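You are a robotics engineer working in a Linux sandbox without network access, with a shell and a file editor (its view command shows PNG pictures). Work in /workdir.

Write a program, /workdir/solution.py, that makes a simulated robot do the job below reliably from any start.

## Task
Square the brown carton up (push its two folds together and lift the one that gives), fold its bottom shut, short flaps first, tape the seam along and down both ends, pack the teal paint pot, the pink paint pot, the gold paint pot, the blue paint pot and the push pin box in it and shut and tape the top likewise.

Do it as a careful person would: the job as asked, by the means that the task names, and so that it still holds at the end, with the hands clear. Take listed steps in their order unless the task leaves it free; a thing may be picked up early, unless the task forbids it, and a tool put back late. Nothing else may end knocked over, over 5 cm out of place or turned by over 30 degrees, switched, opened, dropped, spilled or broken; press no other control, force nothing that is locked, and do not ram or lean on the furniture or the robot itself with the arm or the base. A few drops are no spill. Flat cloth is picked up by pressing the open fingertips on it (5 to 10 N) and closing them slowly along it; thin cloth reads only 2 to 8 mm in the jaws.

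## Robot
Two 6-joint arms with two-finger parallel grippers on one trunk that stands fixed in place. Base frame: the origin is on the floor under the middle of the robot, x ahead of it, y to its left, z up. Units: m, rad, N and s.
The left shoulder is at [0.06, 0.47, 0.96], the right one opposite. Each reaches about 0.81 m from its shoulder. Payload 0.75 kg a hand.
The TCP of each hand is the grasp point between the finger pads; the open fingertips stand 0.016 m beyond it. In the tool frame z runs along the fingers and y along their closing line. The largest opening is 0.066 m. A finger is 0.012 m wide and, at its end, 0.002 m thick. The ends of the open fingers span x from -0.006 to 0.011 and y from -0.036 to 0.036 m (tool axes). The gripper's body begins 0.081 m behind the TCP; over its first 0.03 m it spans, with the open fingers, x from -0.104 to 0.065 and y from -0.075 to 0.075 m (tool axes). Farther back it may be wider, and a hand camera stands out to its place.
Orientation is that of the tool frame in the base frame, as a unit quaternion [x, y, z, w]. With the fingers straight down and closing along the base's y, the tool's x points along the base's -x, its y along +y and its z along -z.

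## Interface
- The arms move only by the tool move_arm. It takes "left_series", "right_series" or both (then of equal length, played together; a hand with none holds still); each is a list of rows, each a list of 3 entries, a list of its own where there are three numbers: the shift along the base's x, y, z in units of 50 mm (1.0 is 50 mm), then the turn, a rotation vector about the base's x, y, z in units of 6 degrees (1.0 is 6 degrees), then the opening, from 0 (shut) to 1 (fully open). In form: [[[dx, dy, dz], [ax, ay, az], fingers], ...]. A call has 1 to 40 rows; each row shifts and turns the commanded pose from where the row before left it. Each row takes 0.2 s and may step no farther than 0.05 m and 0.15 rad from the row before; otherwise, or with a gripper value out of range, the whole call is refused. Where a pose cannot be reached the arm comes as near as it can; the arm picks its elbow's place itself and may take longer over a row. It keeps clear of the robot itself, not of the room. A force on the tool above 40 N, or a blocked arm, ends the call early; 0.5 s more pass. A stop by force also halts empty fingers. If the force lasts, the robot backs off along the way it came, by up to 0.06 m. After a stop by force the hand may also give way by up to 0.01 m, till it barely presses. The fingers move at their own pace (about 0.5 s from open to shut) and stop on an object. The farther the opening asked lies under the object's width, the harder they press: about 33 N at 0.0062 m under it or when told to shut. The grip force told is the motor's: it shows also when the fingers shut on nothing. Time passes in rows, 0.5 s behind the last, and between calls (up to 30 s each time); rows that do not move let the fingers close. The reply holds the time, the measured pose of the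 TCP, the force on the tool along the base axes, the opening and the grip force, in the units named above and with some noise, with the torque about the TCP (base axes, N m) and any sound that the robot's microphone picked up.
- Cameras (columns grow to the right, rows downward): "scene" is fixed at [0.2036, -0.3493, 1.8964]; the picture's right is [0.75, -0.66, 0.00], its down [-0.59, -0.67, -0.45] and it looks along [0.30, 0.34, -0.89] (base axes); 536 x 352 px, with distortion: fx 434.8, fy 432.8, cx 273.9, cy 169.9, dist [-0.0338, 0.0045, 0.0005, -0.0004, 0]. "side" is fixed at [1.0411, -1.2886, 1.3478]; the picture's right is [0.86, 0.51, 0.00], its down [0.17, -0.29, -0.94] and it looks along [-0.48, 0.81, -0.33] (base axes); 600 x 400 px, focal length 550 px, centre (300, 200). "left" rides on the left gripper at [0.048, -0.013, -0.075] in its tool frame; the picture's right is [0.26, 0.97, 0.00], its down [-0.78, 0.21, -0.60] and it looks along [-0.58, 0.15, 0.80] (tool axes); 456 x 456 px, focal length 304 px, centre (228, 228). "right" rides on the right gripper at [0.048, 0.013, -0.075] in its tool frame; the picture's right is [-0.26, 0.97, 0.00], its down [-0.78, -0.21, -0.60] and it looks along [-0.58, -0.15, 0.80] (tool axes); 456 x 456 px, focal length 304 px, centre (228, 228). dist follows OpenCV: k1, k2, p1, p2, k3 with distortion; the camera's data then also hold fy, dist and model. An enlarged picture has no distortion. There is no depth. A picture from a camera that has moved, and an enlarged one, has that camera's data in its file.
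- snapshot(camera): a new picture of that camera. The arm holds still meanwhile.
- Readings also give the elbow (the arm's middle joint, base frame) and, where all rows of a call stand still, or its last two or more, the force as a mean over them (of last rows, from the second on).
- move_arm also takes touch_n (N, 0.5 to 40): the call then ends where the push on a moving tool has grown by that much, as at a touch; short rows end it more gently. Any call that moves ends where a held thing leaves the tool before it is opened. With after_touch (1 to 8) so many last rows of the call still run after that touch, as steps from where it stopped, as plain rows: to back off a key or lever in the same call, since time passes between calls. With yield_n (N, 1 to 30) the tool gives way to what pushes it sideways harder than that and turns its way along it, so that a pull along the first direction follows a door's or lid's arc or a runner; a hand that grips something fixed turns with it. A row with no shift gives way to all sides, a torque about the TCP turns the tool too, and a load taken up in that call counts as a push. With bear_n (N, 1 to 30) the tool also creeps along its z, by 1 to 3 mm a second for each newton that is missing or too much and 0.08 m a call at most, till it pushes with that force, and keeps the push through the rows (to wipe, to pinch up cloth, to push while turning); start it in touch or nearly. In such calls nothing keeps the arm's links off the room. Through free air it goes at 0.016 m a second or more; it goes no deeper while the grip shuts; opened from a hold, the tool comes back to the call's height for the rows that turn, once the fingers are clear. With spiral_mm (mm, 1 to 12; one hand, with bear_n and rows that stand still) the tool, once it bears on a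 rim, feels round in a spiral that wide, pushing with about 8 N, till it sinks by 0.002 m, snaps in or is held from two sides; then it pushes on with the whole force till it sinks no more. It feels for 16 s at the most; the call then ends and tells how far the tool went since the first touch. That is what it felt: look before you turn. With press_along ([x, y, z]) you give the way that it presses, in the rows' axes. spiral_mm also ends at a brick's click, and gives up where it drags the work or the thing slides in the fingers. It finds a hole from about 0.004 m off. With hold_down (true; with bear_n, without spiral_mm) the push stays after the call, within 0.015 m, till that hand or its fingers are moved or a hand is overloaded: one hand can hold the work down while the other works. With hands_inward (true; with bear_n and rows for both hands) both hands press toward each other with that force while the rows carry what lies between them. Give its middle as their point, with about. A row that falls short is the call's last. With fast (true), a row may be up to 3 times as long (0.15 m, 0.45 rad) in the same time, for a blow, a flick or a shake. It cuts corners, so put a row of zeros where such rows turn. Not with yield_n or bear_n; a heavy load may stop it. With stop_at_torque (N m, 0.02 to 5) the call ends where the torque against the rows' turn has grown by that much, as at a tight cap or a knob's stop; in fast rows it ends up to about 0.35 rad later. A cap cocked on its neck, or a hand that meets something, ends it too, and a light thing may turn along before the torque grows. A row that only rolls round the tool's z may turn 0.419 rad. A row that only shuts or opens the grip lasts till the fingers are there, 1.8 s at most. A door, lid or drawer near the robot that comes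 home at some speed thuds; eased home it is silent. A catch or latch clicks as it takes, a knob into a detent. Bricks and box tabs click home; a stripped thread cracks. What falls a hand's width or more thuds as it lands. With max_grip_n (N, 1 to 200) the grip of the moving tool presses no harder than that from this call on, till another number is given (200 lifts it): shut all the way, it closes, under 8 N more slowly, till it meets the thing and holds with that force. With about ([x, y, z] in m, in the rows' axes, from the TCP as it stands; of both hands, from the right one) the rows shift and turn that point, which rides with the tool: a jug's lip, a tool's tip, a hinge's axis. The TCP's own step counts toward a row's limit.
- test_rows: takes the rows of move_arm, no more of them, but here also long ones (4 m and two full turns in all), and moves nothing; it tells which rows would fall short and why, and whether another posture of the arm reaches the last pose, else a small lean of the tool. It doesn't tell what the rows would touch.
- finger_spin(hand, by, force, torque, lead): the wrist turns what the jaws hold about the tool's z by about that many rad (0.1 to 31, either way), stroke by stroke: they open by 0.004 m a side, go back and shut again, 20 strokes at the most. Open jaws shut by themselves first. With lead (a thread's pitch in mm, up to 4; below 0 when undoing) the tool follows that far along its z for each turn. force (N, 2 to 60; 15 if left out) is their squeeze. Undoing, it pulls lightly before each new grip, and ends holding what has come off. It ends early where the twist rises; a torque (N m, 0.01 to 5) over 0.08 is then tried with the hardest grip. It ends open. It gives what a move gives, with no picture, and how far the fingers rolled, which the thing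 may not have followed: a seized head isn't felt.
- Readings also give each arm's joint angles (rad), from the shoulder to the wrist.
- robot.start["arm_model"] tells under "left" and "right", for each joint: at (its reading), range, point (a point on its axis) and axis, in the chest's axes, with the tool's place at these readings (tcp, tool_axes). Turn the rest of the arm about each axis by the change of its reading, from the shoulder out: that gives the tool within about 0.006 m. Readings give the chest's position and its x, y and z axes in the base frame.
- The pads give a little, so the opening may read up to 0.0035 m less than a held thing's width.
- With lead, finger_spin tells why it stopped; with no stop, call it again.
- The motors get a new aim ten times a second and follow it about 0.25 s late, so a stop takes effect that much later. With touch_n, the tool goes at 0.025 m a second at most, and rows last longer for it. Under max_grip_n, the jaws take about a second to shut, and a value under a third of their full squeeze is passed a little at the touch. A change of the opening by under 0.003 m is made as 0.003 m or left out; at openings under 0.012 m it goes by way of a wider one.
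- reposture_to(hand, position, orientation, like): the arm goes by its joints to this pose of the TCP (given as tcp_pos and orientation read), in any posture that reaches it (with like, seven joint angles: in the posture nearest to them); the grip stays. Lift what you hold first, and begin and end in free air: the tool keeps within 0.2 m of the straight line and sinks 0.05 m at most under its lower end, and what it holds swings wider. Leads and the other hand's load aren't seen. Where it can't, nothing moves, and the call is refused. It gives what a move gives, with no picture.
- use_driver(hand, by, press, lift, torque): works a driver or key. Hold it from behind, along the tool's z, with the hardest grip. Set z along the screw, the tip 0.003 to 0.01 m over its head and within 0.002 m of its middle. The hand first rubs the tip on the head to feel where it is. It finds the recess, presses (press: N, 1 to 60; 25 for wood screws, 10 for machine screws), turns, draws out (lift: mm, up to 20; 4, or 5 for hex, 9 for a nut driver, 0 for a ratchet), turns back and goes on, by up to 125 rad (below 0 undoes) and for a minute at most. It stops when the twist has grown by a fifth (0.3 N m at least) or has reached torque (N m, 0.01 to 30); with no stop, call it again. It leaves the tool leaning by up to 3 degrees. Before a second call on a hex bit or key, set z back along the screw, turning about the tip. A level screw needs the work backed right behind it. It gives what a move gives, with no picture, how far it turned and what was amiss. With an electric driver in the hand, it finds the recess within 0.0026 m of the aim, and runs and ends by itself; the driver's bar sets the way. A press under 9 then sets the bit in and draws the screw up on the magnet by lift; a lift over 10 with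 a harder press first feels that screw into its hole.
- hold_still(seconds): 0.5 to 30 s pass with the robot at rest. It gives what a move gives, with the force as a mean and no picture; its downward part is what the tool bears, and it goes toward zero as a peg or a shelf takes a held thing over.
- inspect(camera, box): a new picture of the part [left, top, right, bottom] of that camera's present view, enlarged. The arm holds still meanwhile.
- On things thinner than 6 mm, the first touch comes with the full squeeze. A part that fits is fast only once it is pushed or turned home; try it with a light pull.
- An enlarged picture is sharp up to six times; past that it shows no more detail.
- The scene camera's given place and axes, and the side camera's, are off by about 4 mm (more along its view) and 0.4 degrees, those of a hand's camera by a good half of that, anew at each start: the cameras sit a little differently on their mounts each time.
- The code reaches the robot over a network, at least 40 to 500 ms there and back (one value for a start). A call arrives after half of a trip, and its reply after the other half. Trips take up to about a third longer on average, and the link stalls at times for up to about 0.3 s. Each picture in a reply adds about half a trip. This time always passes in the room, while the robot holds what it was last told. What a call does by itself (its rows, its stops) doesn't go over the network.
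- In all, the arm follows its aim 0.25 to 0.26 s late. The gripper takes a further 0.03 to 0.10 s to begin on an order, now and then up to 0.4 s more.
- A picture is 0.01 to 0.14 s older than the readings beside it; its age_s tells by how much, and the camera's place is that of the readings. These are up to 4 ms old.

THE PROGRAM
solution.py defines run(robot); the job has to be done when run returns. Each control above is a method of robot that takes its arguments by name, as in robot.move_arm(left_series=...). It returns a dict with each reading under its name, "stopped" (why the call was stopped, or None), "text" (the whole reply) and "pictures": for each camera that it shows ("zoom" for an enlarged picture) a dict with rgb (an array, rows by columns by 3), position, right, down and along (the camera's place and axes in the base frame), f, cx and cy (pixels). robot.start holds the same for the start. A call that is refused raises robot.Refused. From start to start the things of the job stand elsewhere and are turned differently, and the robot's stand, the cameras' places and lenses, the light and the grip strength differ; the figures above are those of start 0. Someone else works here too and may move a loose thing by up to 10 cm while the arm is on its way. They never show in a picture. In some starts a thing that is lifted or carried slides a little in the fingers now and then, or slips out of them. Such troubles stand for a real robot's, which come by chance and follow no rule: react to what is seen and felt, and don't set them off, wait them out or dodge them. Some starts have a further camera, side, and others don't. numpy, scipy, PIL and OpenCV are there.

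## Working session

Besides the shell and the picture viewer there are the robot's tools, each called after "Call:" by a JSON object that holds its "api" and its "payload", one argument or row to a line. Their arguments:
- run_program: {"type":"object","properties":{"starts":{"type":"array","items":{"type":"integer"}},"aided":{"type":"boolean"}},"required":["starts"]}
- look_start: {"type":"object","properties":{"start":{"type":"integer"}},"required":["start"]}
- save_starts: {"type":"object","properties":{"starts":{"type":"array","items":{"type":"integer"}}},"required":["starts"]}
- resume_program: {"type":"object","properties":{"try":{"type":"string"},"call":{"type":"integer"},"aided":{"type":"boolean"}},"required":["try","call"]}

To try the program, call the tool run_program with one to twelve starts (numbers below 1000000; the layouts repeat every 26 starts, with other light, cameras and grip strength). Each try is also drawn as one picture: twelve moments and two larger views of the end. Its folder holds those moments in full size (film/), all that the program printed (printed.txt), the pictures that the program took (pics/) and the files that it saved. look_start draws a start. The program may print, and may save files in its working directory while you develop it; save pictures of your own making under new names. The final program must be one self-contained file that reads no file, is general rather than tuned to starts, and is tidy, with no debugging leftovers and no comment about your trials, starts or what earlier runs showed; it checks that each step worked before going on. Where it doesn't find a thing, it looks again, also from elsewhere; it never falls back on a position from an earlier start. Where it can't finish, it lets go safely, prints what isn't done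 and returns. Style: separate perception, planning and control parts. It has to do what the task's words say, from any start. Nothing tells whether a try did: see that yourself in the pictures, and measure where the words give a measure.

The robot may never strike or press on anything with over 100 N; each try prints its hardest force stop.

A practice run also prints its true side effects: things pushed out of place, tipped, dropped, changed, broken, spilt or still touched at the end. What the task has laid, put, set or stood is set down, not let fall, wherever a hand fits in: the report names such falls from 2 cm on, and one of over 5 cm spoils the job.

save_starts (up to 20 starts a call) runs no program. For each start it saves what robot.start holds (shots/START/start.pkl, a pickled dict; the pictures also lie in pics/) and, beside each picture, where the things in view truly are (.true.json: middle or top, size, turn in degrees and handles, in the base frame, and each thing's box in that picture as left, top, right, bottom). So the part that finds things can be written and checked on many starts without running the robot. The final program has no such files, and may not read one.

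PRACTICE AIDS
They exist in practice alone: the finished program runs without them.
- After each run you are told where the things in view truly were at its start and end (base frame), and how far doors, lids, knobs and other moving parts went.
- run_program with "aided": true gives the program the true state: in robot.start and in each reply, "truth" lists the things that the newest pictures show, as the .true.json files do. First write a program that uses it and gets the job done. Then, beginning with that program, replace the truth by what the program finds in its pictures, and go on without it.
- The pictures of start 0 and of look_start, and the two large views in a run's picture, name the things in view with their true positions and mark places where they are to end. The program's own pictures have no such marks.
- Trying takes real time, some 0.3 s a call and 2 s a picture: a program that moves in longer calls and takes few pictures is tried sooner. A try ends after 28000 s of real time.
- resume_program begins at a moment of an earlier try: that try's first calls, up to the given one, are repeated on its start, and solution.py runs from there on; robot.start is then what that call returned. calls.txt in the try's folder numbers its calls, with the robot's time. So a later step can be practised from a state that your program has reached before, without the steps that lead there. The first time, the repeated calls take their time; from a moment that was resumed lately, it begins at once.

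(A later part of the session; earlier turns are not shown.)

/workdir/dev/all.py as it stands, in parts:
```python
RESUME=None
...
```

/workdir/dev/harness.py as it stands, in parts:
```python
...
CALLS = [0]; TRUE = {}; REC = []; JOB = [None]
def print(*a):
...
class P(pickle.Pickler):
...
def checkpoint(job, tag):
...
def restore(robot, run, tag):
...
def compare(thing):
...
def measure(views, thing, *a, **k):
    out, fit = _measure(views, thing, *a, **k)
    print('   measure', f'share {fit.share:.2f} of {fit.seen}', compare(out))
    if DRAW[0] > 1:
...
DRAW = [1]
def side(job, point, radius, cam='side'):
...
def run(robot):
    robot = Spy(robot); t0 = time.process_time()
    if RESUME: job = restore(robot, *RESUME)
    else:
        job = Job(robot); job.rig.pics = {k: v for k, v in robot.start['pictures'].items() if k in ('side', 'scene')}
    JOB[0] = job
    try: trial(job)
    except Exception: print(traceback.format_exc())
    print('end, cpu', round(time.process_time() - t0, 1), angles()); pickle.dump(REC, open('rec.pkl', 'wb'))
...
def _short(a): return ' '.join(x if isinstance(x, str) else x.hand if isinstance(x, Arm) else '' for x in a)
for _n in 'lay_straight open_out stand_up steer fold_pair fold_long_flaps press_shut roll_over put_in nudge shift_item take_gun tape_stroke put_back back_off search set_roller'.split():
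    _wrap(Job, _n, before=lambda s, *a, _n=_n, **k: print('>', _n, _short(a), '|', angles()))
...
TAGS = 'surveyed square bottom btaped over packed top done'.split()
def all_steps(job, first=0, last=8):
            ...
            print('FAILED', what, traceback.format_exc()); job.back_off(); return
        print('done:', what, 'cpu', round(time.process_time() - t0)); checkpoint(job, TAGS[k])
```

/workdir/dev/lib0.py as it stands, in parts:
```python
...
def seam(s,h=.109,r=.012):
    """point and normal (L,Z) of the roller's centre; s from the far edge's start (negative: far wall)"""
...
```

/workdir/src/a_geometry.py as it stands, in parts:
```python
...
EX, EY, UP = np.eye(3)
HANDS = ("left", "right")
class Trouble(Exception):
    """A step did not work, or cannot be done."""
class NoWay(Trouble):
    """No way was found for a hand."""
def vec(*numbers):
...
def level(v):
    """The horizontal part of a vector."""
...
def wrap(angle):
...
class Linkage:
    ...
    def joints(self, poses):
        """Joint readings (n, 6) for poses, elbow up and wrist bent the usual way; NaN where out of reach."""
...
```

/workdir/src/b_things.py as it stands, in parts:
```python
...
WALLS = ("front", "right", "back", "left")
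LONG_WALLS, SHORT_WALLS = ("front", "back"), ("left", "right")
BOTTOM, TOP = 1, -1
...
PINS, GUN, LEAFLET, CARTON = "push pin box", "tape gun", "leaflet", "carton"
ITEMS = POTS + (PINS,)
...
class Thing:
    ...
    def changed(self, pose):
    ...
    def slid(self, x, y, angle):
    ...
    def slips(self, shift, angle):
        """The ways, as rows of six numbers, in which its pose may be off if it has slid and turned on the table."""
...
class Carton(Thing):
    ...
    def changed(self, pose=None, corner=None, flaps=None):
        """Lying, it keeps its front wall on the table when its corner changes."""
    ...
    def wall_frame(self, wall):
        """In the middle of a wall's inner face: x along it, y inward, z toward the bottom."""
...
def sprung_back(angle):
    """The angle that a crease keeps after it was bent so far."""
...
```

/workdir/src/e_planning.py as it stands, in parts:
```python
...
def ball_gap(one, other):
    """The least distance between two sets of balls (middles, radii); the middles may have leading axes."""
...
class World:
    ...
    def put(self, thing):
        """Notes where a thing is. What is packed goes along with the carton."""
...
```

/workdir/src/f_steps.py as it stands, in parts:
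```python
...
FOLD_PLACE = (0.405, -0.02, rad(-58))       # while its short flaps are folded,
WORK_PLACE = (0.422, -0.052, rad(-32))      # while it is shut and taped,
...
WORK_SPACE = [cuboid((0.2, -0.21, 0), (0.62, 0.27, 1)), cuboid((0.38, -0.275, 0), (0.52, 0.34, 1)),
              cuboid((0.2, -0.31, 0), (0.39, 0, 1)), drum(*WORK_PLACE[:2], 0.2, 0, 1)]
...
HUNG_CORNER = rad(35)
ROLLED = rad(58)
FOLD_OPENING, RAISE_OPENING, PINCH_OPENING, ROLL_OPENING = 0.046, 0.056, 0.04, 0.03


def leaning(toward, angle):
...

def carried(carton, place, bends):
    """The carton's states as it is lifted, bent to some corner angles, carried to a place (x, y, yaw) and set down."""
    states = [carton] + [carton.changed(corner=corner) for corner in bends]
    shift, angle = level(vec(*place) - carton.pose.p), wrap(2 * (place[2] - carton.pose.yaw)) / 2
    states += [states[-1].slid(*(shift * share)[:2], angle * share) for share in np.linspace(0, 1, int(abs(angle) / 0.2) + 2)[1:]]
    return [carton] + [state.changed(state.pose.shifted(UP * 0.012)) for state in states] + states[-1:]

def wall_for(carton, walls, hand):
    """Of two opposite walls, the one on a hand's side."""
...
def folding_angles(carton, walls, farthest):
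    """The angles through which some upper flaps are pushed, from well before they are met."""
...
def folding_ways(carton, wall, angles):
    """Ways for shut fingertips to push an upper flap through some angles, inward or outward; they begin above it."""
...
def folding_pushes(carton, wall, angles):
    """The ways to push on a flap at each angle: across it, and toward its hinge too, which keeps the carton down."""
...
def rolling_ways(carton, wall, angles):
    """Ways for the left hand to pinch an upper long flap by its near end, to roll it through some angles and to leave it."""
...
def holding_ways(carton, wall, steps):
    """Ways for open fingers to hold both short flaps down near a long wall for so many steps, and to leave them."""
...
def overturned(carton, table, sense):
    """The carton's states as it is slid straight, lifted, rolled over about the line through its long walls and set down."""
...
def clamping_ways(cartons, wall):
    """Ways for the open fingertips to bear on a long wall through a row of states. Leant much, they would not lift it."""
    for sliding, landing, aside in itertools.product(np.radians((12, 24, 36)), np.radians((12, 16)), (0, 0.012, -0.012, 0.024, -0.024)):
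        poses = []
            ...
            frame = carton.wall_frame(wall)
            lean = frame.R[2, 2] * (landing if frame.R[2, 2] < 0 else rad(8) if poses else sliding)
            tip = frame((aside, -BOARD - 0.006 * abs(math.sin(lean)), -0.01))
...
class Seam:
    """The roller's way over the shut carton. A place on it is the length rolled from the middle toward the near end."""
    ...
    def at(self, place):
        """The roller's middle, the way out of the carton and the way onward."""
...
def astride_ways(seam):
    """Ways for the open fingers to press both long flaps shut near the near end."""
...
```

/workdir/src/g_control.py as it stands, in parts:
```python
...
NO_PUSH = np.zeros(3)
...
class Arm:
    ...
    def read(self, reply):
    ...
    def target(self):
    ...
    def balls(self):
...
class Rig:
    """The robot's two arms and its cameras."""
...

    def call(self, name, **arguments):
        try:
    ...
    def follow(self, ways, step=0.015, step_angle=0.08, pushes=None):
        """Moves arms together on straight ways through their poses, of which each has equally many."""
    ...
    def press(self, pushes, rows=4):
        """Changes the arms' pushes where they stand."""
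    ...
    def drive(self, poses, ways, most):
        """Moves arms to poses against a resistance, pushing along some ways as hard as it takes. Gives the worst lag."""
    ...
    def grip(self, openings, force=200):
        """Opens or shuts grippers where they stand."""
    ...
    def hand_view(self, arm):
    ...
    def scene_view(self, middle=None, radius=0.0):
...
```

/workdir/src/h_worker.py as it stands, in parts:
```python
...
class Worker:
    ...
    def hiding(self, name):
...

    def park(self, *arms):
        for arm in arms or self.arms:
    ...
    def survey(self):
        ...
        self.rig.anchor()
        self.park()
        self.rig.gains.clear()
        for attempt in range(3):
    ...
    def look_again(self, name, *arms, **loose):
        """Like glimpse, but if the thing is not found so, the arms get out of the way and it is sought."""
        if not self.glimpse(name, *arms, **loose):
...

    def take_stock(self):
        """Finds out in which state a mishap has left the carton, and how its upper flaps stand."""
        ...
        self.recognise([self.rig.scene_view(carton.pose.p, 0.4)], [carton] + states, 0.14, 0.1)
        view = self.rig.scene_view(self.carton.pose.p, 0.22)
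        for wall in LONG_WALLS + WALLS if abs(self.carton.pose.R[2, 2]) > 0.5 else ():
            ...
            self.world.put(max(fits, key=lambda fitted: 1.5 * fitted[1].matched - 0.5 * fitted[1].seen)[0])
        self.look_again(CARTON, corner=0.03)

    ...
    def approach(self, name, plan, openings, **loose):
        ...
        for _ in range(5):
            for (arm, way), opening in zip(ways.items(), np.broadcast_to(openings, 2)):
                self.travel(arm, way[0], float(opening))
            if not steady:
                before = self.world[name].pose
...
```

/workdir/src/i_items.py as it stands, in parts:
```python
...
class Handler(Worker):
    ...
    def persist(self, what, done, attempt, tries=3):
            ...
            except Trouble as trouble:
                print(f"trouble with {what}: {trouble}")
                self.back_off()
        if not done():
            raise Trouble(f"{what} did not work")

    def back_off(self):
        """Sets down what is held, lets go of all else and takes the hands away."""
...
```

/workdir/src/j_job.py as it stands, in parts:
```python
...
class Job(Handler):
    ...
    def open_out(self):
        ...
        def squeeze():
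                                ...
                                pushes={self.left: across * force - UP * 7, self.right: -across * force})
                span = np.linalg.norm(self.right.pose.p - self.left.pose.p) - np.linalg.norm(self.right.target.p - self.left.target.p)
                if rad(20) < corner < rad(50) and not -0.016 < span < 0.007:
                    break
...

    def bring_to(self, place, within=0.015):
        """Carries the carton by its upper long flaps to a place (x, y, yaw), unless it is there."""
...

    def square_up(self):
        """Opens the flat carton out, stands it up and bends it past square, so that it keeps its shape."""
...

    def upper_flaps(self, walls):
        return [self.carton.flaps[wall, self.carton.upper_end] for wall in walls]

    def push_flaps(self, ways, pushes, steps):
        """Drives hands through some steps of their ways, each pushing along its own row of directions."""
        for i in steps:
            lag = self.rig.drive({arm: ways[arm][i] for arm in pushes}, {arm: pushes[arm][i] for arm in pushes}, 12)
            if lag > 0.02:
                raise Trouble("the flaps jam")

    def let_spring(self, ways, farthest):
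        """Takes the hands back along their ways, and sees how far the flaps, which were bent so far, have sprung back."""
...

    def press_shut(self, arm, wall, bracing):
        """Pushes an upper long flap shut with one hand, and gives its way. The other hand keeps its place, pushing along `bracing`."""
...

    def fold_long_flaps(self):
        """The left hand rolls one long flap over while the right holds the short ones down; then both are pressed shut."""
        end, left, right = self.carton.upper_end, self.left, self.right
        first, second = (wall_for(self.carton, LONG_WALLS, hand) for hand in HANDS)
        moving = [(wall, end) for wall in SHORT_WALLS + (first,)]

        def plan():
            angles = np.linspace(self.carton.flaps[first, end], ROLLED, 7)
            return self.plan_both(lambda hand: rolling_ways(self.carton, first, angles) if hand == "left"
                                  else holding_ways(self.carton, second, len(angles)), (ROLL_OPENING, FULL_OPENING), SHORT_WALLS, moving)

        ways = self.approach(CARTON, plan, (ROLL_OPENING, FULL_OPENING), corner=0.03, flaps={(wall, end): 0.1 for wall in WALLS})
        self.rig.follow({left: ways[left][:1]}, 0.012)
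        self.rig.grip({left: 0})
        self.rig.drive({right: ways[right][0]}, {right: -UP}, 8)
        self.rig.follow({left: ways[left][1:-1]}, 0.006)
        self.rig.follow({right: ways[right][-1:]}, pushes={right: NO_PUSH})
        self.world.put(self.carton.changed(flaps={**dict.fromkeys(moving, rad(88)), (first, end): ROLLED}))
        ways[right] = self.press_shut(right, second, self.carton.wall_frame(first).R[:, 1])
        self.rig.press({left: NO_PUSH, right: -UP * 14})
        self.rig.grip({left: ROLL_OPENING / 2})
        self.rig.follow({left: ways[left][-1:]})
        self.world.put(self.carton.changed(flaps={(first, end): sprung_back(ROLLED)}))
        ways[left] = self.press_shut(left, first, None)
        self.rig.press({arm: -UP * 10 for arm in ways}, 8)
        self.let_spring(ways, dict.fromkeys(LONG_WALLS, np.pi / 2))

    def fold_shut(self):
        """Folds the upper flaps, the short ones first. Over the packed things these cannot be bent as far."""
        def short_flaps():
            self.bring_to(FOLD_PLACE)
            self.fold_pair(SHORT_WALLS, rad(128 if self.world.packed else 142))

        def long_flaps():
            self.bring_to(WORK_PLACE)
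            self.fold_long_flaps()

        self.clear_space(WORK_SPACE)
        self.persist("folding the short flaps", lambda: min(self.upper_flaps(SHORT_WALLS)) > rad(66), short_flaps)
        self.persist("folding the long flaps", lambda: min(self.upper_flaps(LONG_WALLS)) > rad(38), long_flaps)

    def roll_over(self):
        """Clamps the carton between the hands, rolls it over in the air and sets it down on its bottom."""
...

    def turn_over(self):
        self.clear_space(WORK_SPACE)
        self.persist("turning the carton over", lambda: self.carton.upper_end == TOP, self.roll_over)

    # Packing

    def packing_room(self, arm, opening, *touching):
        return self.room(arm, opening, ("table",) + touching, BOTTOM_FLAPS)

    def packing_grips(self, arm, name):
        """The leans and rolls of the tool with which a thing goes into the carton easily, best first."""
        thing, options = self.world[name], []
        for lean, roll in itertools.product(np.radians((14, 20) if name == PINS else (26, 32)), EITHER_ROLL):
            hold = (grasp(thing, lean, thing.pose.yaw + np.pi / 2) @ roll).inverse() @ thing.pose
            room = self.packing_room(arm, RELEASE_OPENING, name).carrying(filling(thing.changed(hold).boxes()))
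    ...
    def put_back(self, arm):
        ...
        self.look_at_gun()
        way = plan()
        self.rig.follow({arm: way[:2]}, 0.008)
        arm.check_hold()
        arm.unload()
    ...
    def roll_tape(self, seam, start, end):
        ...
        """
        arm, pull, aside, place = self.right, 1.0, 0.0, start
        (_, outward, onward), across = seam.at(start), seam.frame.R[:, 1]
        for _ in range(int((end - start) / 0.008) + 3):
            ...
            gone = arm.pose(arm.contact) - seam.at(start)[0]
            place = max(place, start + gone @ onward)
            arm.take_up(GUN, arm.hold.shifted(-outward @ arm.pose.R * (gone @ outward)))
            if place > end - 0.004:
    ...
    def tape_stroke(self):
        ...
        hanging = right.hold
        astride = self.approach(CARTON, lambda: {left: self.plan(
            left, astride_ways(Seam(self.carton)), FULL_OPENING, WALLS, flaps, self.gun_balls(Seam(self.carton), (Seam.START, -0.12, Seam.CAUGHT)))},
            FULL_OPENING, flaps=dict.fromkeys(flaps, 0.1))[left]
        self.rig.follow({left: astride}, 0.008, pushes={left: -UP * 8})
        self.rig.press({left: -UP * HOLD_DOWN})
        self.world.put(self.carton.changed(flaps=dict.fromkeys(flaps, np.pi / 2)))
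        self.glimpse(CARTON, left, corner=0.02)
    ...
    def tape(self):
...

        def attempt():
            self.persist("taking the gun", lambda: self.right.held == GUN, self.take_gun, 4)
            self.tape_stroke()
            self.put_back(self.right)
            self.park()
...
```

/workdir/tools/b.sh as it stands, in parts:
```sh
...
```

```bash
cd /workdir; PYTHONPATH=tools python3 - <<'E'
from sub import *
sub('h','''            self.park()
            if not self.glimpse(name, **loose):''','''            self.park(*arms)
            if not self.glimpse(name, **loose):''')
sub('h','the arms get out of the way and it is sought','those hands get out of the way and it is sought')
cut('h','''        view = self.rig.scene_view(self.carton.pose.p, 0.22)''','''        self.look_again(CARTON, corner=0.03)''','''        if abs(self.carton.pose.R[2, 2]) > 0.5:
            view = self.rig.scene_view(self.carton.pose.p, 0.22)
            self.read_flaps(view, LONG_WALLS * 2)
            if max(self.upper_flaps(LONG_WALLS)) > COVERING:
                self.world.put(self.carton.changed(flaps={(wall, self.carton.upper_end): rad(88) for wall in SHORT_WALLS}))
            else:
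                self.read_flaps(view, SHORT_WALLS)
''')
sub('h','''    def take_stock(self):''','''    def upper_flaps(self, walls):
        return [self.carton.flaps[wall, self.carton.upper_end] for wall in walls]

    def read_flaps(self, view, walls):
        """Finds the angles of some upper flaps, however they may stand."""
        for flap in ((wall, self.carton.upper_end) for wall in walls):
            guesses = [self.carton.changed(flaps={flap: angle}) for angle in (self.carton.flaps[flap], *np.radians((-20, 0, 25, 47, 68, 90)))]
            fits = [measure([view], guess, self.hiding(CARTON), guess.slips(0.002, 0.02), flaps={flap: 0.15}) for guess in guesses]
            self.world.put(max(fits, key=lambda fitted: 3 * fitted[1].matched - fitted[1].seen)[0])

    def take_stock(self):''')
sub('j','''    def upper_flaps(self, walls):
        return [self.carton.flaps[wall, self.carton.upper_end] for wall in walls]

''','')
sub('f','ROLLED = rad(58)\n','ROLLED = rad(58)\nCOVERING = rad(30)                  # a long flap at this angle keeps the short ones down\nFOLDED = rad(41)                    # and at this one it lies under a finger that comes down beside the seam\n')
sub('i','''                print(f"trouble with {what}: {trouble}")
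                self.back_off()
''','''                print(f"trouble with {what}: {trouble}")
                self.recover()
''')
sub('i','''    def back_off(self):''','''    def recover(self):
        try:
            self.back_off()
        except Trouble:
            self.back_off()
        self.take_stock()

    def back_off(self):''')
# dragging
sub('f','''def carried(carton, place, bends):''','''def slid_to(carton, place):
    """The carton's states as it is slid to a place (x, y, yaw)."""
    shift, angle = level(vec(*place) - carton.pose.p), wrap(2 * (place[2] - carton.pose.yaw)) / 2
    return [carton.slid(*(shift * share)[:2], angle * share) for share in np.linspace(0, 1, int(abs(angle) / 0.2) + 2)]


def carried(carton, place, bends):''')
cut('f','''    shift, angle = level(vec(*place) - carton.pose.p), wrap(2 * (place[2] - carton.pose.yaw)) / 2
    states +=''','''    return [carton] + [state.changed''','''    states += slid_to(states[-1], place)[1:]
''')
sub('f','''    for sliding, landing, aside in itertools.product(np.radians((12, 24, 36)), np.radians((12, 16)), (0, 0.012, -0.012, 0.024, -0.024)):''',
'''    lifted = cartons[0].upper_end != cartons[-1].upper_end
    for sliding, landing, aside in itertools.product(np.radians((12, 24, 36)), np.radians((12, 16)[:1 + lifted]), (0, 0.012, -0.012, 0.024, -0.024)):''')
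sub('f','(landing if frame.R[2, 2] < 0 else rad(8) if poses else sliding)','(sliding if not (lifted and poses) else landing if frame.R[2, 2] < 0 else rad(8))')
cut('j','    def roll_over(self):','    # Packing','''    def turn_over(self):
        """Rolls the carton over in the air and sets it down on its bottom."""
        def paths():
            for skew, sense in itertools.product(np.radians((6, 12, 0, 18)), (1, -1)):
                yield overturned(self.carton.slid(0, 0, skew), self.world.table, sense)

        def roll_over():
            self.bring_to(WORK_PLACE, 0.05)
            self.clamp(paths)

        self.clear_space(WORK_SPACE)
        self.persist("turning the carton over", lambda: self.carton.upper_end == TOP, roll_over)

''')
cut('j','    def bring_to(self','    def square_up','''    def clamp(self, paths):
        """Clamps the carton between the hands and leads it through the first row of states from `paths()` that they can follow."""
        def plan():
            for states[:] in paths():
                with contextlib.suppress(NoWay):
                    return self.plan_both(lambda hand: clamping_ways(states, wall_for(states[0], LONG_WALLS, hand)), FULL_OPENING, without=[CARTON])
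            raise NoWay("the hands cannot get at the carton's walls")

        def squeeze(carton, down=0):
            return {arm: carton.wall_frame(wall_for(states[0], LONG_WALLS, arm.hand)).R[:, 1] * CLAMP - UP * down for arm in self.arms}

        states = []
        ways = self.approach(CARTON, plan, FULL_OPENING, corner=0.02)
        self.rig.follow({arm: way[:1] for arm, way in ways.items()}, 0.008)
        self.rig.follow({arm: way[1:2] for arm, way in ways.items()}, 0.002, pushes=squeeze(states[0]))
        for i, carton in enumerate(states[1:], 2):
            self.rig.follow({arm: [way[i]] for arm, way in ways.items()}, 0.01, 0.07, squeeze(carton, 2 * (carton is states[-1])))
            if self.rig.spread() < -0.02:
                raise Trouble("the carton is no longer between the hands")
        self.rig.press({arm: NO_PUSH for arm in ways})
        self.rig.follow({arm: way[-1:] for arm, way in ways.items()})
        self.world.put(states[-1])
        self.look_again(CARTON, *self.arms, corner=0.03, flaps={(wall, self.carton.upper_end): 0.1 for wall in WALLS})

    def bring_to(self, place, within=0.015):
        """Brings the carton to a place (x, y, yaw), unless it is there: by its upper long flaps while these stand up."""
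        def there():
            pose = self.carton.pose
            return np.linalg.norm(pose.p[:2] - place[:2]) < within and abs(wrap(2 * (pose.yaw - place[2]))) / 2 < within * 5

        def move():
            if max(self.upper_flaps(LONG_WALLS)) < COVERING:
                self.steer(LONG_WALLS, place)
            else:
                self.clamp(lambda: (slid_to(self.carton.slid(0, 0, skew), place) for skew in np.radians((0, 6, 12, 18, 26))))

        self.persist("moving the carton", there, move)

''')
sub('j','''                span = np.linalg.norm(self.right.pose.p - self.left.pose.p) - np.linalg.norm(self.right.target.p - self.left.target.p)
                if rad(20) < corner < rad(50) and not -0.016 < span < 0.007:''','''                if rad(20) < corner < rad(50) and not -0.016 < self.rig.spread() < 0.007:''')
sub('g','''    def call(self, name''','''    def spread(self):
        """How much farther apart the hands are than they were sent."""
        return np.linalg.norm(self.right.pose.p - self.left.pose.p) - np.linalg.norm(self.right.target.p - self.left.target.p)

    def call(self, name''')
cut('j','    def fold_long_flaps(self):','    def turn_over','''    def fold_long_flaps(self):
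        """The left hand rolls one long flap over while the right holds the short ones down, and then shuts the other."""
        end, left, right = self.carton.upper_end, self.left, self.right
        first, second = (wall_for(self.carton, LONG_WALLS, hand) for hand in HANDS)
        moving = [(wall, end) for wall in SHORT_WALLS + (first,)]

        def plan():
            angles = np.linspace(self.carton.flaps[first, end], ROLLED, 7)
            return self.plan_both(lambda hand: rolling_ways(self.carton, first, angles) if hand == "left"
                                  else holding_ways(self.carton, second, len(angles)), (ROLL_OPENING, FULL_OPENING), SHORT_WALLS, moving)

        ways = self.approach(CARTON, plan, (ROLL_OPENING, FULL_OPENING), corner=0.03, flaps={(wall, end): 0.1 for wall in WALLS})
        self.rig.follow({left: ways[left][:1]}, 0.012)
        self.rig.grip({left: 0})
        self.rig.drive({right: ways[right][0]}, {right: -UP}, 8)
        self.rig.follow({left: ways[left][1:-1]}, 0.006)
        self.rig.follow({right: ways[right][-1:]}, pushes={right: NO_PUSH})
        self.world.put(self.carton.changed(flaps={**dict.fromkeys(moving, rad(88)), (first, end): ROLLED}))
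        shutting = self.press_shut(right, self.carton.wall_frame(first).R[:, 1])
        self.rig.grip({left: ROLL_OPENING / 2})
        self.rig.follow({left: ways[left][-1:]})
        self.world.put(self.carton.changed(flaps={(first, end): sprung_back(ROLLED)}))
        return {right: shutting}

    def fold_shut(self):
        """Folds the upper flaps, the short ones first. Over the packed things these cannot be bent as far."""
        def short_flaps():
            self.bring_to(FOLD_PLACE)
            self.fold_pair(SHORT_WALLS, rad(128 if self.world.packed else 142))

        def long_flaps():
            self.bring_to(WORK_PLACE)
            angles = dict(zip(self.arms, self.upper_flaps(wall_for(self.carton, LONG_WALLS, hand) for hand in HANDS)))
            ways = self.fold_long_flaps() if max(angles.values()) < COVERING else {}
            for arm in sorted(set(self.arms) - set(ways), key=angles.get, reverse=True):
                ways[arm] = self.press_shut(arm)
            self.let_spring(ways, dict.fromkeys(LONG_WALLS, np.pi / 2))

        self.clear_space(WORK_SPACE)
        self.persist("folding the short flaps", lambda: min(self.upper_flaps(SHORT_WALLS)) > rad(64), short_flaps)
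        self.persist("folding the long flaps", lambda: min(self.upper_flaps(LONG_WALLS)) > FOLDED, long_flaps)

''')
cut('j','    def press_shut(self','    def fold_long_flaps','''    def press_shut(self, arm, bracing=None):
        """Pushes the long flap on a hand's side shut and holds it. Gives that way. The other hand may brace the carton."""
        wall, other = wall_for(self.carton, LONG_WALLS, arm.hand), self.rig.other(arm)
        flap, angles = (wall, self.carton.upper_end), folding_angles(self.carton, [wall], np.pi / 2)
        way = self.approach(CARTON, lambda: {arm: self.plan(
            arm, folding_ways(self.carton, wall, angles), 0, WALLS, [(each, flap[1]) for each in SHORT_WALLS + (wall,)], other.balls)},
            0, flaps={flap: 0.2})[arm]
        self.rig.follow({arm: way[:1]}, 0.012)
        pushes = {arm: folding_pushes(self.carton, wall, angles)}
        if bracing is not None:
            pushes[other] = [bracing] * len(way)
        self.push_flaps({arm: way, other: [other.target] * len(way)}, pushes, range(1, len(way)))
        self.rig.press({**dict.fromkeys(pushes, NO_PUSH), arm: -UP * 12}, 6)
        self.world.put(self.carton.changed(flaps={flap: np.pi / 2}))
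        return way

''')
sub('j','''        way = plan()
        self.rig.follow({arm: way[:2]}, 0.008)''','''        way = plan()
        self.travel(arm, way[0])
        self.rig.follow({arm: way[1:2]}, 0.008)''')
sub('j','''        def attempt():
            self.persist("taking the gun"''','''        def attempt():
            self.fold_shut()
            self.bring_to(WORK_PLACE, 0.025)
            self.persist("taking the gun"''')
sub('j','''        astride = self.approach(CARTON, lambda: {left: self.plan(
            left, astride_ways(Seam(self.carton)), FULL_OPENING, WALLS, flaps, self.gun_balls(Seam(self.carton), (Seam.START, -0.12, Seam.CAUGHT)))},
            FULL_OPENING, flaps=dict.fromkeys(flaps, 0.1))[left]
''','''        astride = self.approach(CARTON, lambda: {left: self.plan(
            left, astride_ways(Seam(self.carton)), FULL_OPENING, WALLS, flaps, self.gun_balls(Seam(self.carton), (Seam.START, -0.12, Seam.CAUGHT)))},
            FULL_OPENING, flaps={(wall, end): 0.1 for wall in LONG_WALLS})[left]
        if min(self.upper_flaps(LONG_WALLS)) < FOLDED - rad(3) or np.linalg.norm(Seam(self.carton).frame.p - seam.frame.p) > 0.015:
            raise Trouble("the carton does not stand ready for taping")
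''')
sub('j','''        arm, pull, aside, place = self.right, 1.0, 0.0, start
''','''        arm, pull, aside, sunk, place = self.right, 1.0, 0.0, 0.0, start
''')
sub('j','''            place = max(place, start + gone @ onward)
''','''            place, sunk = max(place, start + gone @ onward), sunk - gone @ outward
            if sunk > 0.035:
                raise Trouble("the carton gives way under the roller")
''')
E
sed -i 's/press_shut roll_over put_in/press_shut clamp take_stock put_in/; s/(.squeeze., .roll_over.)/("squeeze", "clamp")/' dev/harness.py
python3 - <<'E'
import re
s=open('/workdir/dev/harness.py').read()
s=s.replace("""    if RESUME: job = restore(robot, *RESUME)
""","""    if RESUME:
        def clock(run, tag):
            f = sorted(glob.glob(f'/workdir/runs/{run}*/cp_{tag}_*.pkl'))[0]; n = f.split('_')[-1][:-4]
            return [float(l.split()[1]) for l in open(f.rsplit('/', 1)[0] + '/calls.txt') if l.split()[0] == n][0]
        job = restore(robot, *(RESUME if isinstance(RESUME, tuple) else min(RESUME, key=lambda r: abs(clock(*r) - robot.start['clock']))))
""")
s=s.replace("""checkpoint(job, TAGS[k])
""","""checkpoint(job, TAGS[k])
        if STOCK[0] and k: stock_test(job, k)
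""")
s+='''STOCK = [0]; QUIET = [0]
_take_stock = Job.take_stock
def take_stock(job):
    QUIET[0] = 1
    try: _take_stock(job)
    finally: QUIET[0] = 0
    print('stock', compare(job.carton))
Job.take_stock = take_stock
def stock_test(job, k):
    job.park(); keep = dict(job.world.things); c = job.carton; t0 = time.process_time()
    job.world.put(c.slid(.03, -.02, .1).changed(flaps={(w, c.upper_end): rad(58 if w == 'front' else 90 if k in (1, 2, 4, 5, 6) else 0) for w in WALLS}))
    print('STOCK TEST', compare(c))
    try: job.take_stock()
    except Trouble as e: print('stock FAILS', e)
    job.world.things = keep; print('stock cpu', round(time.process_time() - t0))
'''
s=s.replace("    print('   measure', f'share","    if not QUIET[0]: print('   measure', f'share")
open('/workdir/dev/harness.py','w').write(s)
E
cat tools/dry_extra.py 2>/dev/null; sed -i 's/^Worker.look_again=.*/Worker.look_again=lambda s,name,*a,**k:s.world[name]\nWorker.glimpse=lambda s,name,*a,**k:True; Worker.take_stock=lambda s:None/' tools/dry2.py
OMP_NUM_THREADS=1 python3 tools/dry2.py 0,8 _square_up fold_shut tape turn_over _pack fold_shut tape
```

```text
side_=side=lambda *a,**k:None; angles_=lambda:''; TRUE={}; m0=mm=dg=lambda v:''
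import builtins
def print(*a):
    if a and a[0] not in ('','z','span'): builtins.print(*a)
def stood(job,corner=34): job.world.put(standing_carton(*STAND_PLACE,.74,rad(corner)))
def upright(job,place=None):
    place=place or WORK_PLACE
    job.world.put(Carton(Pose.on_level(*place[:2],.74+LONG_HINGE+BOARD/2,place[2])@Pose(R=turn_about(0,np.pi)),np.pi/2,{(w,e):np.pi/2*(e==BOTTOM) for w in WALLS for e in (1,-1)}))
Job.stood=stood; Job.upright=upright
def flaps(job,**k): job.world.put(job.carton.changed(flaps={(w,job.carton.upper_end):rad(a) for w,a in k.items()}))
def at(job,place): job.world.put(standing_carton(*place,.74))
Job.flaps=flaps; Job.at=at
_p=print
def print(*a):
    if a and not isinstance(a[0],int): _p(*a)
gun_true_=lambda *a:''
Job.look_at_gun=lambda s,*a:None
def print(*a):
    if a and not isinstance(a[0],int) and a[0] not in ('tape','cut') and a[-1] is not None: _p(*a)
def both(job): job.take_gun(); job.tape_stroke(); job.put_back(job.right)
Job.both=both
def upright(job,place=None): job.world.put(upright_carton(*(place or WORK_PLACE),.74))
Job.upright=upright
Job.at=lambda job,place,d=(0,0,0): at(job,vec(*place)+vec(*d))
Job.look_at_load=lambda s,a:None
Worker.recognise=lambda s,*a,**k:True
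Rig.hand_view=lambda s,a:1
mm=m0=lambda v:' '.join(f'{x*1e3:.0f}' for x in np.ravel(v)); dg=lambda v:' '.join(f'{math.degrees(x):.0f}' for x in np.ravel(v))
def print(*a):
    if a and not isinstance(a[0],int) and a[0] not in (*QUIET,'tape','cut','hold','down','span','z','free','') and a[-1] is not None: builtins.print(*a)
QUIET=[]
tape_shown=lambda v,p,a:np.ones(len(p),bool)
_ffl=Job.fold_pair
def _td(s,arm): s.shift(arm,-UP*.009)
Rig.touch_down=_td
 0 | fold_shut 8s calls 67 ml 0.28 mr 0.16 | tape 2s calls 74 ml 0.23 mr 0.04 | turn_over 2s calls 20 ml 0.23 mr 0.24 | fold_shut 7s calls 74 ml 0.21 mr 0.28 arms -1 l:deck 12 | tape 1s calls 74 ml 0.18 mr 0.04 r:deck 9
 8 | fold_shut 7s calls 67 ml 0.28 mr 0.16 | tape 1s calls 74 ml 0.23 mr 0.01 | turn_over 2s calls 20 ml 0.23 mr 0.24 | fold_shut 7s calls 74 ml 0.21 mr 0.28 arms -1 l:deck 12 | tape 1s calls 74 ml 0.18 mr 0.01 r:deck 9
```

```bash
cd /workdir; PYTHONPATH=tools python3 - <<'E'
from sub import *
sub('j','''        self.persist("folding the short flaps", lambda: min(self.upper_flaps(SHORT_WALLS)) > rad(64), short_flaps)''','''        self.persist("folding the short flaps", lambda: min(self.upper_flaps(SHORT_WALLS)) > rad(64)
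                     or max(self.upper_flaps(LONG_WALLS)) > COVERING, short_flaps)''')
E
cat > /tmp/x.py <<'E'
import sys; sys.argv=['x']
__name__='m'
exec(open('/workdir/tools/dry2.py').read())
_play=Rig.play
def play2(self,tracks,pushes=None,**o):
    STAT.clear(); _play(self,tracks,pushes,**o)
    if STAT.get('arms',9)<.012 or STAT.get('mr',9)<.1 or STAT.get('ml',9)<.1:
        print('W',[f'{f.name}:{f.lineno}' for f in traceback.extract_stack()[-5:-1]],{k:round(v,3) for k,v in STAT.items()})
Rig.play=play2
dry(0,['_square_up','fold_shut','tape','turn_over','_pack','fold_shut','tape'])
E
OMP_NUM_THREADS=1 python3 /tmp/x.py | cut -c1-220; sed -n 170,268p src/a_geometry.py
```

```text
W ['<lambda>:157', 'steer:103', 'approach:228', 'travel:62'] {'calls': 1, 'rows': 25, 'ml': np.float64(0.567), 'arms': np.float64(0.006)}
W ['<lambda>:157', 'steer:103', 'approach:228', 'travel:62'] {'calls': 1, 'rows': 31, 'mr': np.float64(0.301), 'arms': np.float64(0.006)}
W ['persist:19', 'take_gun:354', 'approach:228', 'travel:62'] {'calls': 1, 'rows': 38, 'mr': np.float64(0.069)}
W ['persist:19', 'take_gun:354', 'approach:234', 'follow:162'] {'calls': 1, 'rows': 1, 'mr': np.float64(0.069)}
W ['attempt:544', 'persist:19', 'take_gun:360', 'follow:162'] {'calls': 1, 'rows': 9, 'mr': np.float64(0.069)}
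W ['attempt:544', 'persist:19', 'take_gun:362', 'grip:225'] {'calls': 1, 'rows': 2, 'mr': np.float64(0.069)}
W ['take_gun:363', '_td:34', 'shift:165', 'follow:162'] {'calls': 1, 'rows': 1, 'mr': np.float64(0.069)}
W ['attempt:544', 'persist:19', 'take_gun:364', 'grip:225'] {'calls': 1, 'rows': 2, 'mr': np.float64(0.069)}
W ['attempt:544', 'persist:19', 'take_gun:370', 'grip:225'] {'calls': 1, 'rows': 2, 'mr': np.float64(0.069)}
W ['attempt:544', 'persist:19', 'take_gun:371', 'follow:162'] {'calls': 1, 'rows': 14, 'mr': np.float64(0.039)}
W ['attempt:544', 'persist:19', 'take_gun:372', 'grip:225'] {'calls': 1, 'rows': 2, 'mr': np.float64(0.039)}
W ['attempt:544', 'persist:19', 'take_gun:374', 'follow:162'] {'calls': 1, 'rows': 5, 'mr': np.float64(0.039)}
W ['persist:19', 'attempt:545', 'tape_stroke:485', 'travel:62'] {'calls': 1, 'rows': 48, 'mr': np.float64(0.051)}
W ['put_in:340', 'put_in:295', 'take:58', 'follow:162'] {'calls': 1, 'rows': 7, 'mr': np.float64(0.006)}
W ['put_in:340', 'put_in:295', 'take:60', 'grip:225'] {'calls': 1, 'rows': 2, 'mr': np.float64(0.006)}
W ['persist:19', 'put_in:340', 'put_in:296', 'follow:162'] {'calls': 1, 'rows': 4, 'mr': np.float64(0.033)}
W ['put_in:340', 'put_in:295', 'take:58', 'follow:162'] {'calls': 1, 'rows': 7, 'mr': np.float64(0.039)}
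W ['put_in:340', 'put_in:295', 'take:60', 'grip:225'] {'calls': 1, 'rows': 2, 'mr': np.float64(0.039)}
W ['persist:19', 'put_in:340', 'put_in:296', 'follow:162'] {'calls': 1, 'rows': 4, 'mr': np.float64(0.065)}
W ['move:145', 'steer:103', 'approach:228', 'travel:62'] {'calls': 1, 'rows': 16, 'ml': np.float64(0.466), 'arms': np.float64(-0.001)}
W ['move:145', 'steer:103', 'approach:228', 'travel:62'] {'calls': 1, 'rows': 31, 'mr': np.float64(0.499), 'arms': np.float64(-0.0)}
W ['persist:19', 'take_gun:354', 'approach:228', 'travel:62'] {'calls': 1, 'rows': 38, 'mr': np.float64(0.069)}
W ['persist:19', 'take_gun:354', 'approach:234', 'follow:162'] {'calls': 1, 'rows': 1, 'mr': np.float64(0.069)}
W ['attempt:544', 'persist:19', 'take_gun:360', 'follow:162'] {'calls': 1, 'rows': 9, 'mr': np.float64(0.069)}
W ['attempt:544', 'persist:19', 'take_gun:362', 'grip:225'] {'calls': 1, 'rows': 2, 'mr': np.float64(0.069)}
W ['take_gun:363', '_td:34', 'shift:165', 'follow:162'] {'calls': 1, 'rows': 1, 'mr': np.float64(0.069)}
W ['attempt:544', 'persist:19', 'take_gun:364', 'grip:225'] {'calls': 1, 'rows': 2, 'mr': np.float64(0.069)}
W ['attempt:544', 'persist:19', 'take_gun:370', 'grip:225'] {'calls': 1, 'rows': 2, 'mr': np.float64(0.069)}
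W ['attempt:544', 'persist:19', 'take_gun:371', 'follow:162'] {'calls': 1, 'rows': 14, 'mr': np.float64(0.039)}
W ['attempt:544', 'persist:19', 'take_gun:372', 'grip:225'] {'calls': 1, 'rows': 2, 'mr': np.float64(0.039)}
W ['attempt:544', 'persist:19', 'take_gun:374', 'follow:162'] {'calls': 1, 'rows': 5, 'mr': np.float64(0.039)}
W ['persist:19', 'attempt:545', 'tape_stroke:485', 'travel:62'] {'calls': 1, 'rows': 44, 'mr': np.float64(0.046)}
 0 | fold_shut 7s calls 1 mr 0.50 ml 0.40 | tape 2s calls 1 mr 0.23 | turn_over 2s calls 1 ml 0.24 mr 0.24 | fold_shut 6s calls 1 mr 0.30 ml 0.26 | tape 1s calls 1 mr 0.30

# ======================================================================================
# The robot's build
# ======================================================================================

SHOULDER = {"left": vec(0.06, 0.47, 0.96), "right": vec(0.06, -0.47, 0.96)}
UPPER_ARM, FOREARM, HAND_LENGTH = vec(0.06, 0, 0.30), 0.30, 0.20
JOINT_AXES = (2, 1, 1, 2, 1, 2)
SAFE_LOW, SAFE_HIGH = vec(-2.0, -1.5, 0.42, -3.0, 0.25, -3.02), vec(2.0, 1.17, 2.75, 3.0, 2.15, 3.02)
FULL_OPENING = 0.066
FINGERTIP = 0.015
DECK = Box.between("deck", Pose(), (-0.35, -0.8, 0.75), (0.18, 0.8, 0.833))


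def finger_balls(opening):
    """Balls (x, y, z, radius) in the tool frame that fill the two fingers."""
    balls = []
    for depth in (0.003, 0.012, 0.024, 0.038, 0.054, 0.070, 0.086):
        radius = min(max(0.002, 0.001 + 0.21 * depth), 0.015)
        across = min(0.006 + 0.34 * depth, 0.030) - radius
        for side, x in itertools.product((-1, 1), (-across, 0, across)):
            balls.append((x + 0.002, side * (opening / 2 + radius * 0.8), FINGERTIP - depth, radius))
    return np.array(balls)


FINGER_BALLS = len(finger_balls(0))
PALM_BALLS = np.array(
    [(x, y, -0.093, 0.016) for x in (-0.022, 0.016) for y in np.linspace(-0.062, 0.062, 6)]
    + [(0, 0, -0.128, 0.038), (0, 0, -0.165, 0.036), (0, 0, -0.2, 0.04), (0.048, 0, -0.087, 0.02)]
    + [(-0.088, y, z, 0.026) for y in (-0.007, 0.007) for z in (-0.114, -0.128)] + [(-0.05, 0, -0.14, 0.024)])
FOREARM_BALLS = np.array([(0, 0, 0.05 * (i + 1), r) for i, r in enumerate((0.05, 0.035, 0.035, 0.046, 0.048))])
UPPER_ARM_BALLS = np.array([(0, 0, z, 0.045) for z in (0.08, 0.15, 0.22, 0.29)] + [(0.06, 0, 0.3, 0.065)])
NO_LOAD = np.zeros((0, 4))


def joint_margin(q):
    """How far the joints keep inside their range, and from the stretched arm and the straight wrist."""
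    return np.minimum(q - SAFE_LOW, SAFE_HIGH - q).min(-1)


class Linkage:
    """One arm's geometry. `error` holds how far its joints' zeros (6), its shoulder (3) and its camera (6) are off."""

    DOUBT = np.r_[0.012, 0.008, 0.008, 0.04, 0.025, 0.04, [0.004] * 3, [0.0025] * 3, [0.004] * 3]

    def __init__(self, hand, error=np.zeros(15)):
        self.zero, self.shoulder, self.camera_error = error[:6], SHOULDER[hand] + error[6:9], error[9:]

    def chain(self, q):
        """For joint readings (..., 6): the orientation behind each joint, and the elbow, the wrist and the TCP."""
        q = q + self.zero
        frames = list(itertools.accumulate((turn_about(a, q[..., i]) for i, a in enumerate(JOINT_AXES)), np.matmul))
        elbow = self.shoulder + frames[1] @ UPPER_ARM
        wrist = elbow + frames[2][..., 2] * FOREARM
        return frames, elbow, wrist, wrist + frames[5][..., 2] * HAND_LENGTH

    def pose(self, q):
        frames, _, _, tcp = self.chain(q)
        return Pose(tcp, frames[5])

    def joints(self, poses):
        """Joint readings (n, 6) for poses, elbow up and wrist bent the usual way; NaN where out of reach."""
        R = np.array([pose.R for pose in poses])
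        x, y, z = (np.array([pose.p for pose in poses]) - R[..., 2] * HAND_LENGTH - self.shoulder).T
        upper, crank = math.hypot(UPPER_ARM[0], UPPER_ARM[2]), math.atan2(UPPER_ARM[0], UPPER_ARM[2])
        cosine = (x * x + y * y + z * z - upper ** 2 - FOREARM ** 2) / (2 * upper * FOREARM)
        bend = np.arccos(np.where(np.abs(cosine) <= 1, cosine, np.nan))
        waist = np.arctan2(y, x)
        lift = np.arctan2(np.hypot(x, y), z) - np.arctan2(FOREARM * np.sin(bend), upper + FOREARM * cosine)
        M = np.swapaxes(turn_about(2, waist) @ turn_about(1, lift + bend), -1, -2) @ R
        return wrap(np.column_stack([waist, lift - crank, bend + crank, np.arctan2(M[:, 1, 2], M[:, 0, 2]),
                                     np.arccos(np.clip(M[:, 2, 2], -1, 1)), np.arctan2(M[:, 2, 1], -M[:, 2, 0])]) - self.zero)

    def track(self, poses):
        """Joint readings along a row of poses, or None where the arm cannot follow it in one sweep."""
        q = self.joints(poses)
        return q if joint_margin(q).min() >= 0 and np.abs(np.diff(q, axis=0)).max(initial=0) < 2.5 else None

    def balls(self, q, opening, load=NO_LOAD):
        """Middles (..., n, 3) and radii (n) of balls that fill the fingers, a load, the palm and the arm, in order."""
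        frames, elbow, _, tcp = self.chain(q)
        parts = [(np.vstack([finger_balls(opening), load, PALM_BALLS]), frames[5], tcp),
                 (FOREARM_BALLS, frames[2], elbow), (UPPER_ARM_BALLS, frames[1], self.shoulder)]
        middles = [balls[:, :3] @ np.swapaxes(R, -1, -2) + origin[..., None, :] for balls, R, origin in parts]
        return np.concatenate(middles, -2), np.concatenate([balls[:, 3] for balls, _, _ in parts])

    def torques(self, q, force, place=None, joints=6):
        """The torques about the first so many joints of a force that acts at a place, or at the TCP."""
        frames, elbow, wrist, tcp = self.chain(q)
        levers = (tcp if place is None else place) - np.array([self.shoulder, self.shoulder, elbow, wrist, wrist, wrist])
        axes = np.array([frame[:, axis] for frame, axis in zip(frames, JOINT_AXES)])
        return (axes * np.cross(levers, force)).sum(1) * (np.arange(6) < joints)

    def sag(self, q):
        """How far the soft joints give under the arm's own weight."""
        _, elbow, wrist, tcp = self.chain(q)
        weights = ((7.8, 0.7 * elbow + 0.3 * self.shoulder, 2), (7.2, 0.37 * elbow + 0.63 * wrist, 3),
                   (6.4, 0.55 * wrist + 0.45 * tcp, 5))
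        return sum(self.torques(q, -UP * newtons, *where) for newtons, *where in weights) * (0, 0.0029, 0.0029, 0.017, 0.009, 0)
```

```bash
cd /workdir; PYTHONPATH=tools python3 - <<'E'
from sub import *
sub('h','''            for (arm, way), opening in zip(ways.items(), np.broadcast_to(openings, 2)):
                self.travel(arm, way[0], float(opening))
''','''            self.reach({arm: way[0] for arm, way in ways.items()}, dict(zip(ways, np.broadcast_to(openings, 2).tolist())))
''')
sub('h','''    def park(self, *arms):''','''    def reach(self, poses, openings):
        """Takes one or both arms to poses, in such an order that neither is in the other's way."""
        order = list(poses)
        if len(order) == 2:
            there = {arm: arm.linkage.balls(arm.linkage.joints([poses[arm]])[0], openings[arm]) for arm in order}
            gaps = {arm: ball_gap(there[arm], self.rig.other(arm).balls) for arm in order}
            order.sort(key=gaps.get, reverse=True)
            if gaps[order[0]] < min(0.025, ball_gap(*there.values()) - 0.008):
                self.park(order[1])
        for arm in order:
            self.travel(arm, poses[arm], openings[arm])

    def park(self, *arms):''')
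E
OMP_NUM_THREADS=1 python3 /tmp/x.py | grep arms | cut -c1-220
cat > /tmp/y.py <<'E'
import sys; sys.argv=['x']
__name__='m'
exec(open('/workdir/tools/dry2.py').read())
for up in (0,1):
  out=''
  for d in [(0,.07,0),(0,-.07,0),(.07,0,0),(-.07,0,0),(.05,.05,.3),(.05,-.05,-.3),(-.05,.05,-.3),(-.05,-.05,.3),(0,0,-.45),(0,0,.5),(.1,0,0),(0,.1,0),(0,-.1,0)]:
    job=JOB[0]=Job(Fake()); job.world=layout(0); job.park(); STAT.clear()
    for n in ITEMS: job.world.things.pop(n)
    p=vec(*WORK_PLACE)+d
    job.upright(p) if up else job.at(p)
    job.flaps(front=47,back=47,left=88,right=88)
    t=time.time()
    try: job.bring_to(WORK_PLACE,.025); out+=f' ok{STAT.get("calls")}'
    except Trouble as e: out+=f' {d}NO'
  print('up',up,out)
E
OMP_NUM_THREADS=1 python3 /tmp/y.py | grep -v trouble
```

```text
up 0  ok8 ok8 ok8 ok8 ok9 ok8 ok8 ok9 ok8 ok10 ok9 ok8 ok8Traceback (most recent call last):
  File "/tmp/y.py", line 10, in <module>
    job.upright(p) if up else job.at(p)
    ~~~~~~~~~~~^^^
  File "<string>", line 22, in upright
ValueError: The truth value of an array with more than one element is ambiguous. Use a.any() or a.all()
```

```bash
cd /workdir; sed -i 's/job.upright(p) if up/job.upright(tuple(p)) if up/; s/for up in (0,1)/for up in (1,)/' /tmp/y.py; OMP_NUM_THREADS=1 python3 /tmp/y.py | grep -v trouble
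cat > dev/t.py <<'E'
RESUME=[('128_start3','packed'),('128_start1','bottom')]
def trial(job):
    DRAW[0]=0
    if job.world.packed:
        drive=Rig.drive
        def d2(s,*a):
            r=drive(s,*a)
            if r>.008:
                print('LAG pictures', angles())
                for a_ in job.arms: s.hand_view(a_)
                s.scene_view(job.carton.pose.p,.12); side(job,job.carton.pose.p+UP*.07,.12)
                with open(f'lag_{CALLS[0]}.pkl','wb') as f: P(f).dump((job,TRUE))
            return r
        Rig.drive=d2
        STOCK[0]=1
        stock_test(job,5) if 0 else None
        all_steps(job,6)
    else:
        stock_test(job,2)
        job.bring_to(tuple(vec(*WORK_PLACE)+(.03,.06,-.2)))
        job.park()
        STOCK[0]=1
        all_steps(job,3,5)
E
tools/b.sh t
```

```text
up 1  ok8 ok8 ok9 ok8 ok9 (0.05, -0.05, -0.3)NO ok8 ok9 ok8 ok10 ok9 ok8 ok9
```

Call:
{"api": "resume_program", "payload": {
  "try": "128_start3",
  "call": 613,
  "aided": true
}}

```text
start 3: the program ran to its end; ended at 1602 s after 230 calls; force stops 0; side effects: none; picture: runs/129_start3/film.png
truly, at the start (base frame, m): teal paint pot middle [0.613, 0.225, 0.76], turned -90.0 degrees; brown carton inside top [0.401, 0.143, 0.818], turned -117.0 degrees; pink paint pot middle [0.617, 0.343, 0.76], turned -94.0 degrees; gold paint pot middle [0.48, -0.281, 0.76], turned -126.0 degrees; blue paint pot middle [0.655, -0.269, 0.76], turned -120.0 degrees; push pin box middle [0.441, 0.373, 0.757], turned -86.0 degrees; brown carton left bottom flap middle [0.378, 0.188, 0.748], turned to 0.0 degrees (shut 90.0, open 0.0); brown carton front bottom flap middle [0.361, 0.163, 0.742], turned to 0.0 degrees (shut 90.0, open 0.0); brown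 carton left wall middle [0.452, 0.15, 0.748], turned to 2.0 degrees (shut 90.0, open 0.0); brown carton back bottom flap middle [0.293, 0.03, 0.751], turned to 0.0 degrees (shut 90.0, open 0.0); brown carton right bottom flap middle [0.282, 0.001, 0.744], turned to -0.0 degrees (shut 90.0, open 0.0); brown carton left top flap middle [0.525, 0.112, 0.748], turned to 0.0 degrees (shut 90.0, open 0.0); brown carton right wall middle [0.356, -0.037, 0.744], turned to 2.0 degrees (shut 90.0, open 0.0); brown carton back wall middle [0.369, -0.01, 0.751], turned to 178.0 degrees (shut 90.0, open 0.0); brown carton front top flap middle [0.515, 0.084, 0.742], turned to 0.0 degrees (shut 90.0, open 0.0); brown carton right top flap middle [0.429, -0.074, 0.744], turned to -0.0 degrees (shut 90.0, open 0.0)
truly, at the end (base frame, m): brown carton middle [0.377, -0.115, 0.79], turned 148.0 degrees; teal paint pot middle [0.332, -0.038, 0.767], turned -16.0 degrees; brown carton inside top [0.418, -0.05, 0.748], turned 148.0 degrees; pink paint pot middle [0.468, -0.119, 0.767], turned 157.0 degrees; gold paint pot middle [0.502, -0.059, 0.767], turned -167.0 degrees; blue paint pot middle [0.369, 0.024, 0.767], turned -53.0 degrees; push pin box middle [0.408, -0.057, 0.764], turned -164.0 degrees; red tape gun middle [0.503, -0.427, 0.769], turned -17.0 degrees
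truly, parts that move: brown carton left bottom flap turns from 90 (shut) to 0 (open) degrees: 0 at the start, -0.3 to 138 on the way, 89.7 at the end; brown carton front bottom flap turns from 90 (shut) to 0 (open) degrees: 0 at the start, -0.3 to 90.3 on the way, 90 at the end; brown carton left wall turns from 90 (shut) to 0 (open) degrees: 2 at the start, 2 to 134.5 on the way, 89.3 at the end; brown carton back bottom flap turns from 90 (shut) to 0 (open) degrees: 0 at the start, -10 to 90.3 on the way, 90 at the end; brown carton right bottom flap turns from 90 (shut) to 0 (open) degrees: -0 at the start, -0.4 to 136.7 on the way, 89.7 at the end; brown carton left top flap turns from 90 (shut) to 0 (open) degrees: 0 at the start, -1.3 to 128.4 on the way, 90 at the end; brown carton right wall turns from 90 (shut) to 0 (open) degrees: 2 at the start, 2 to 134.5 on the way, 89.3 at the end; brown carton back wall turns from 90 (shut) to 0 (open) degrees: 178 at the start, 45.5 to 178 on the way, 90.7 at the end
```

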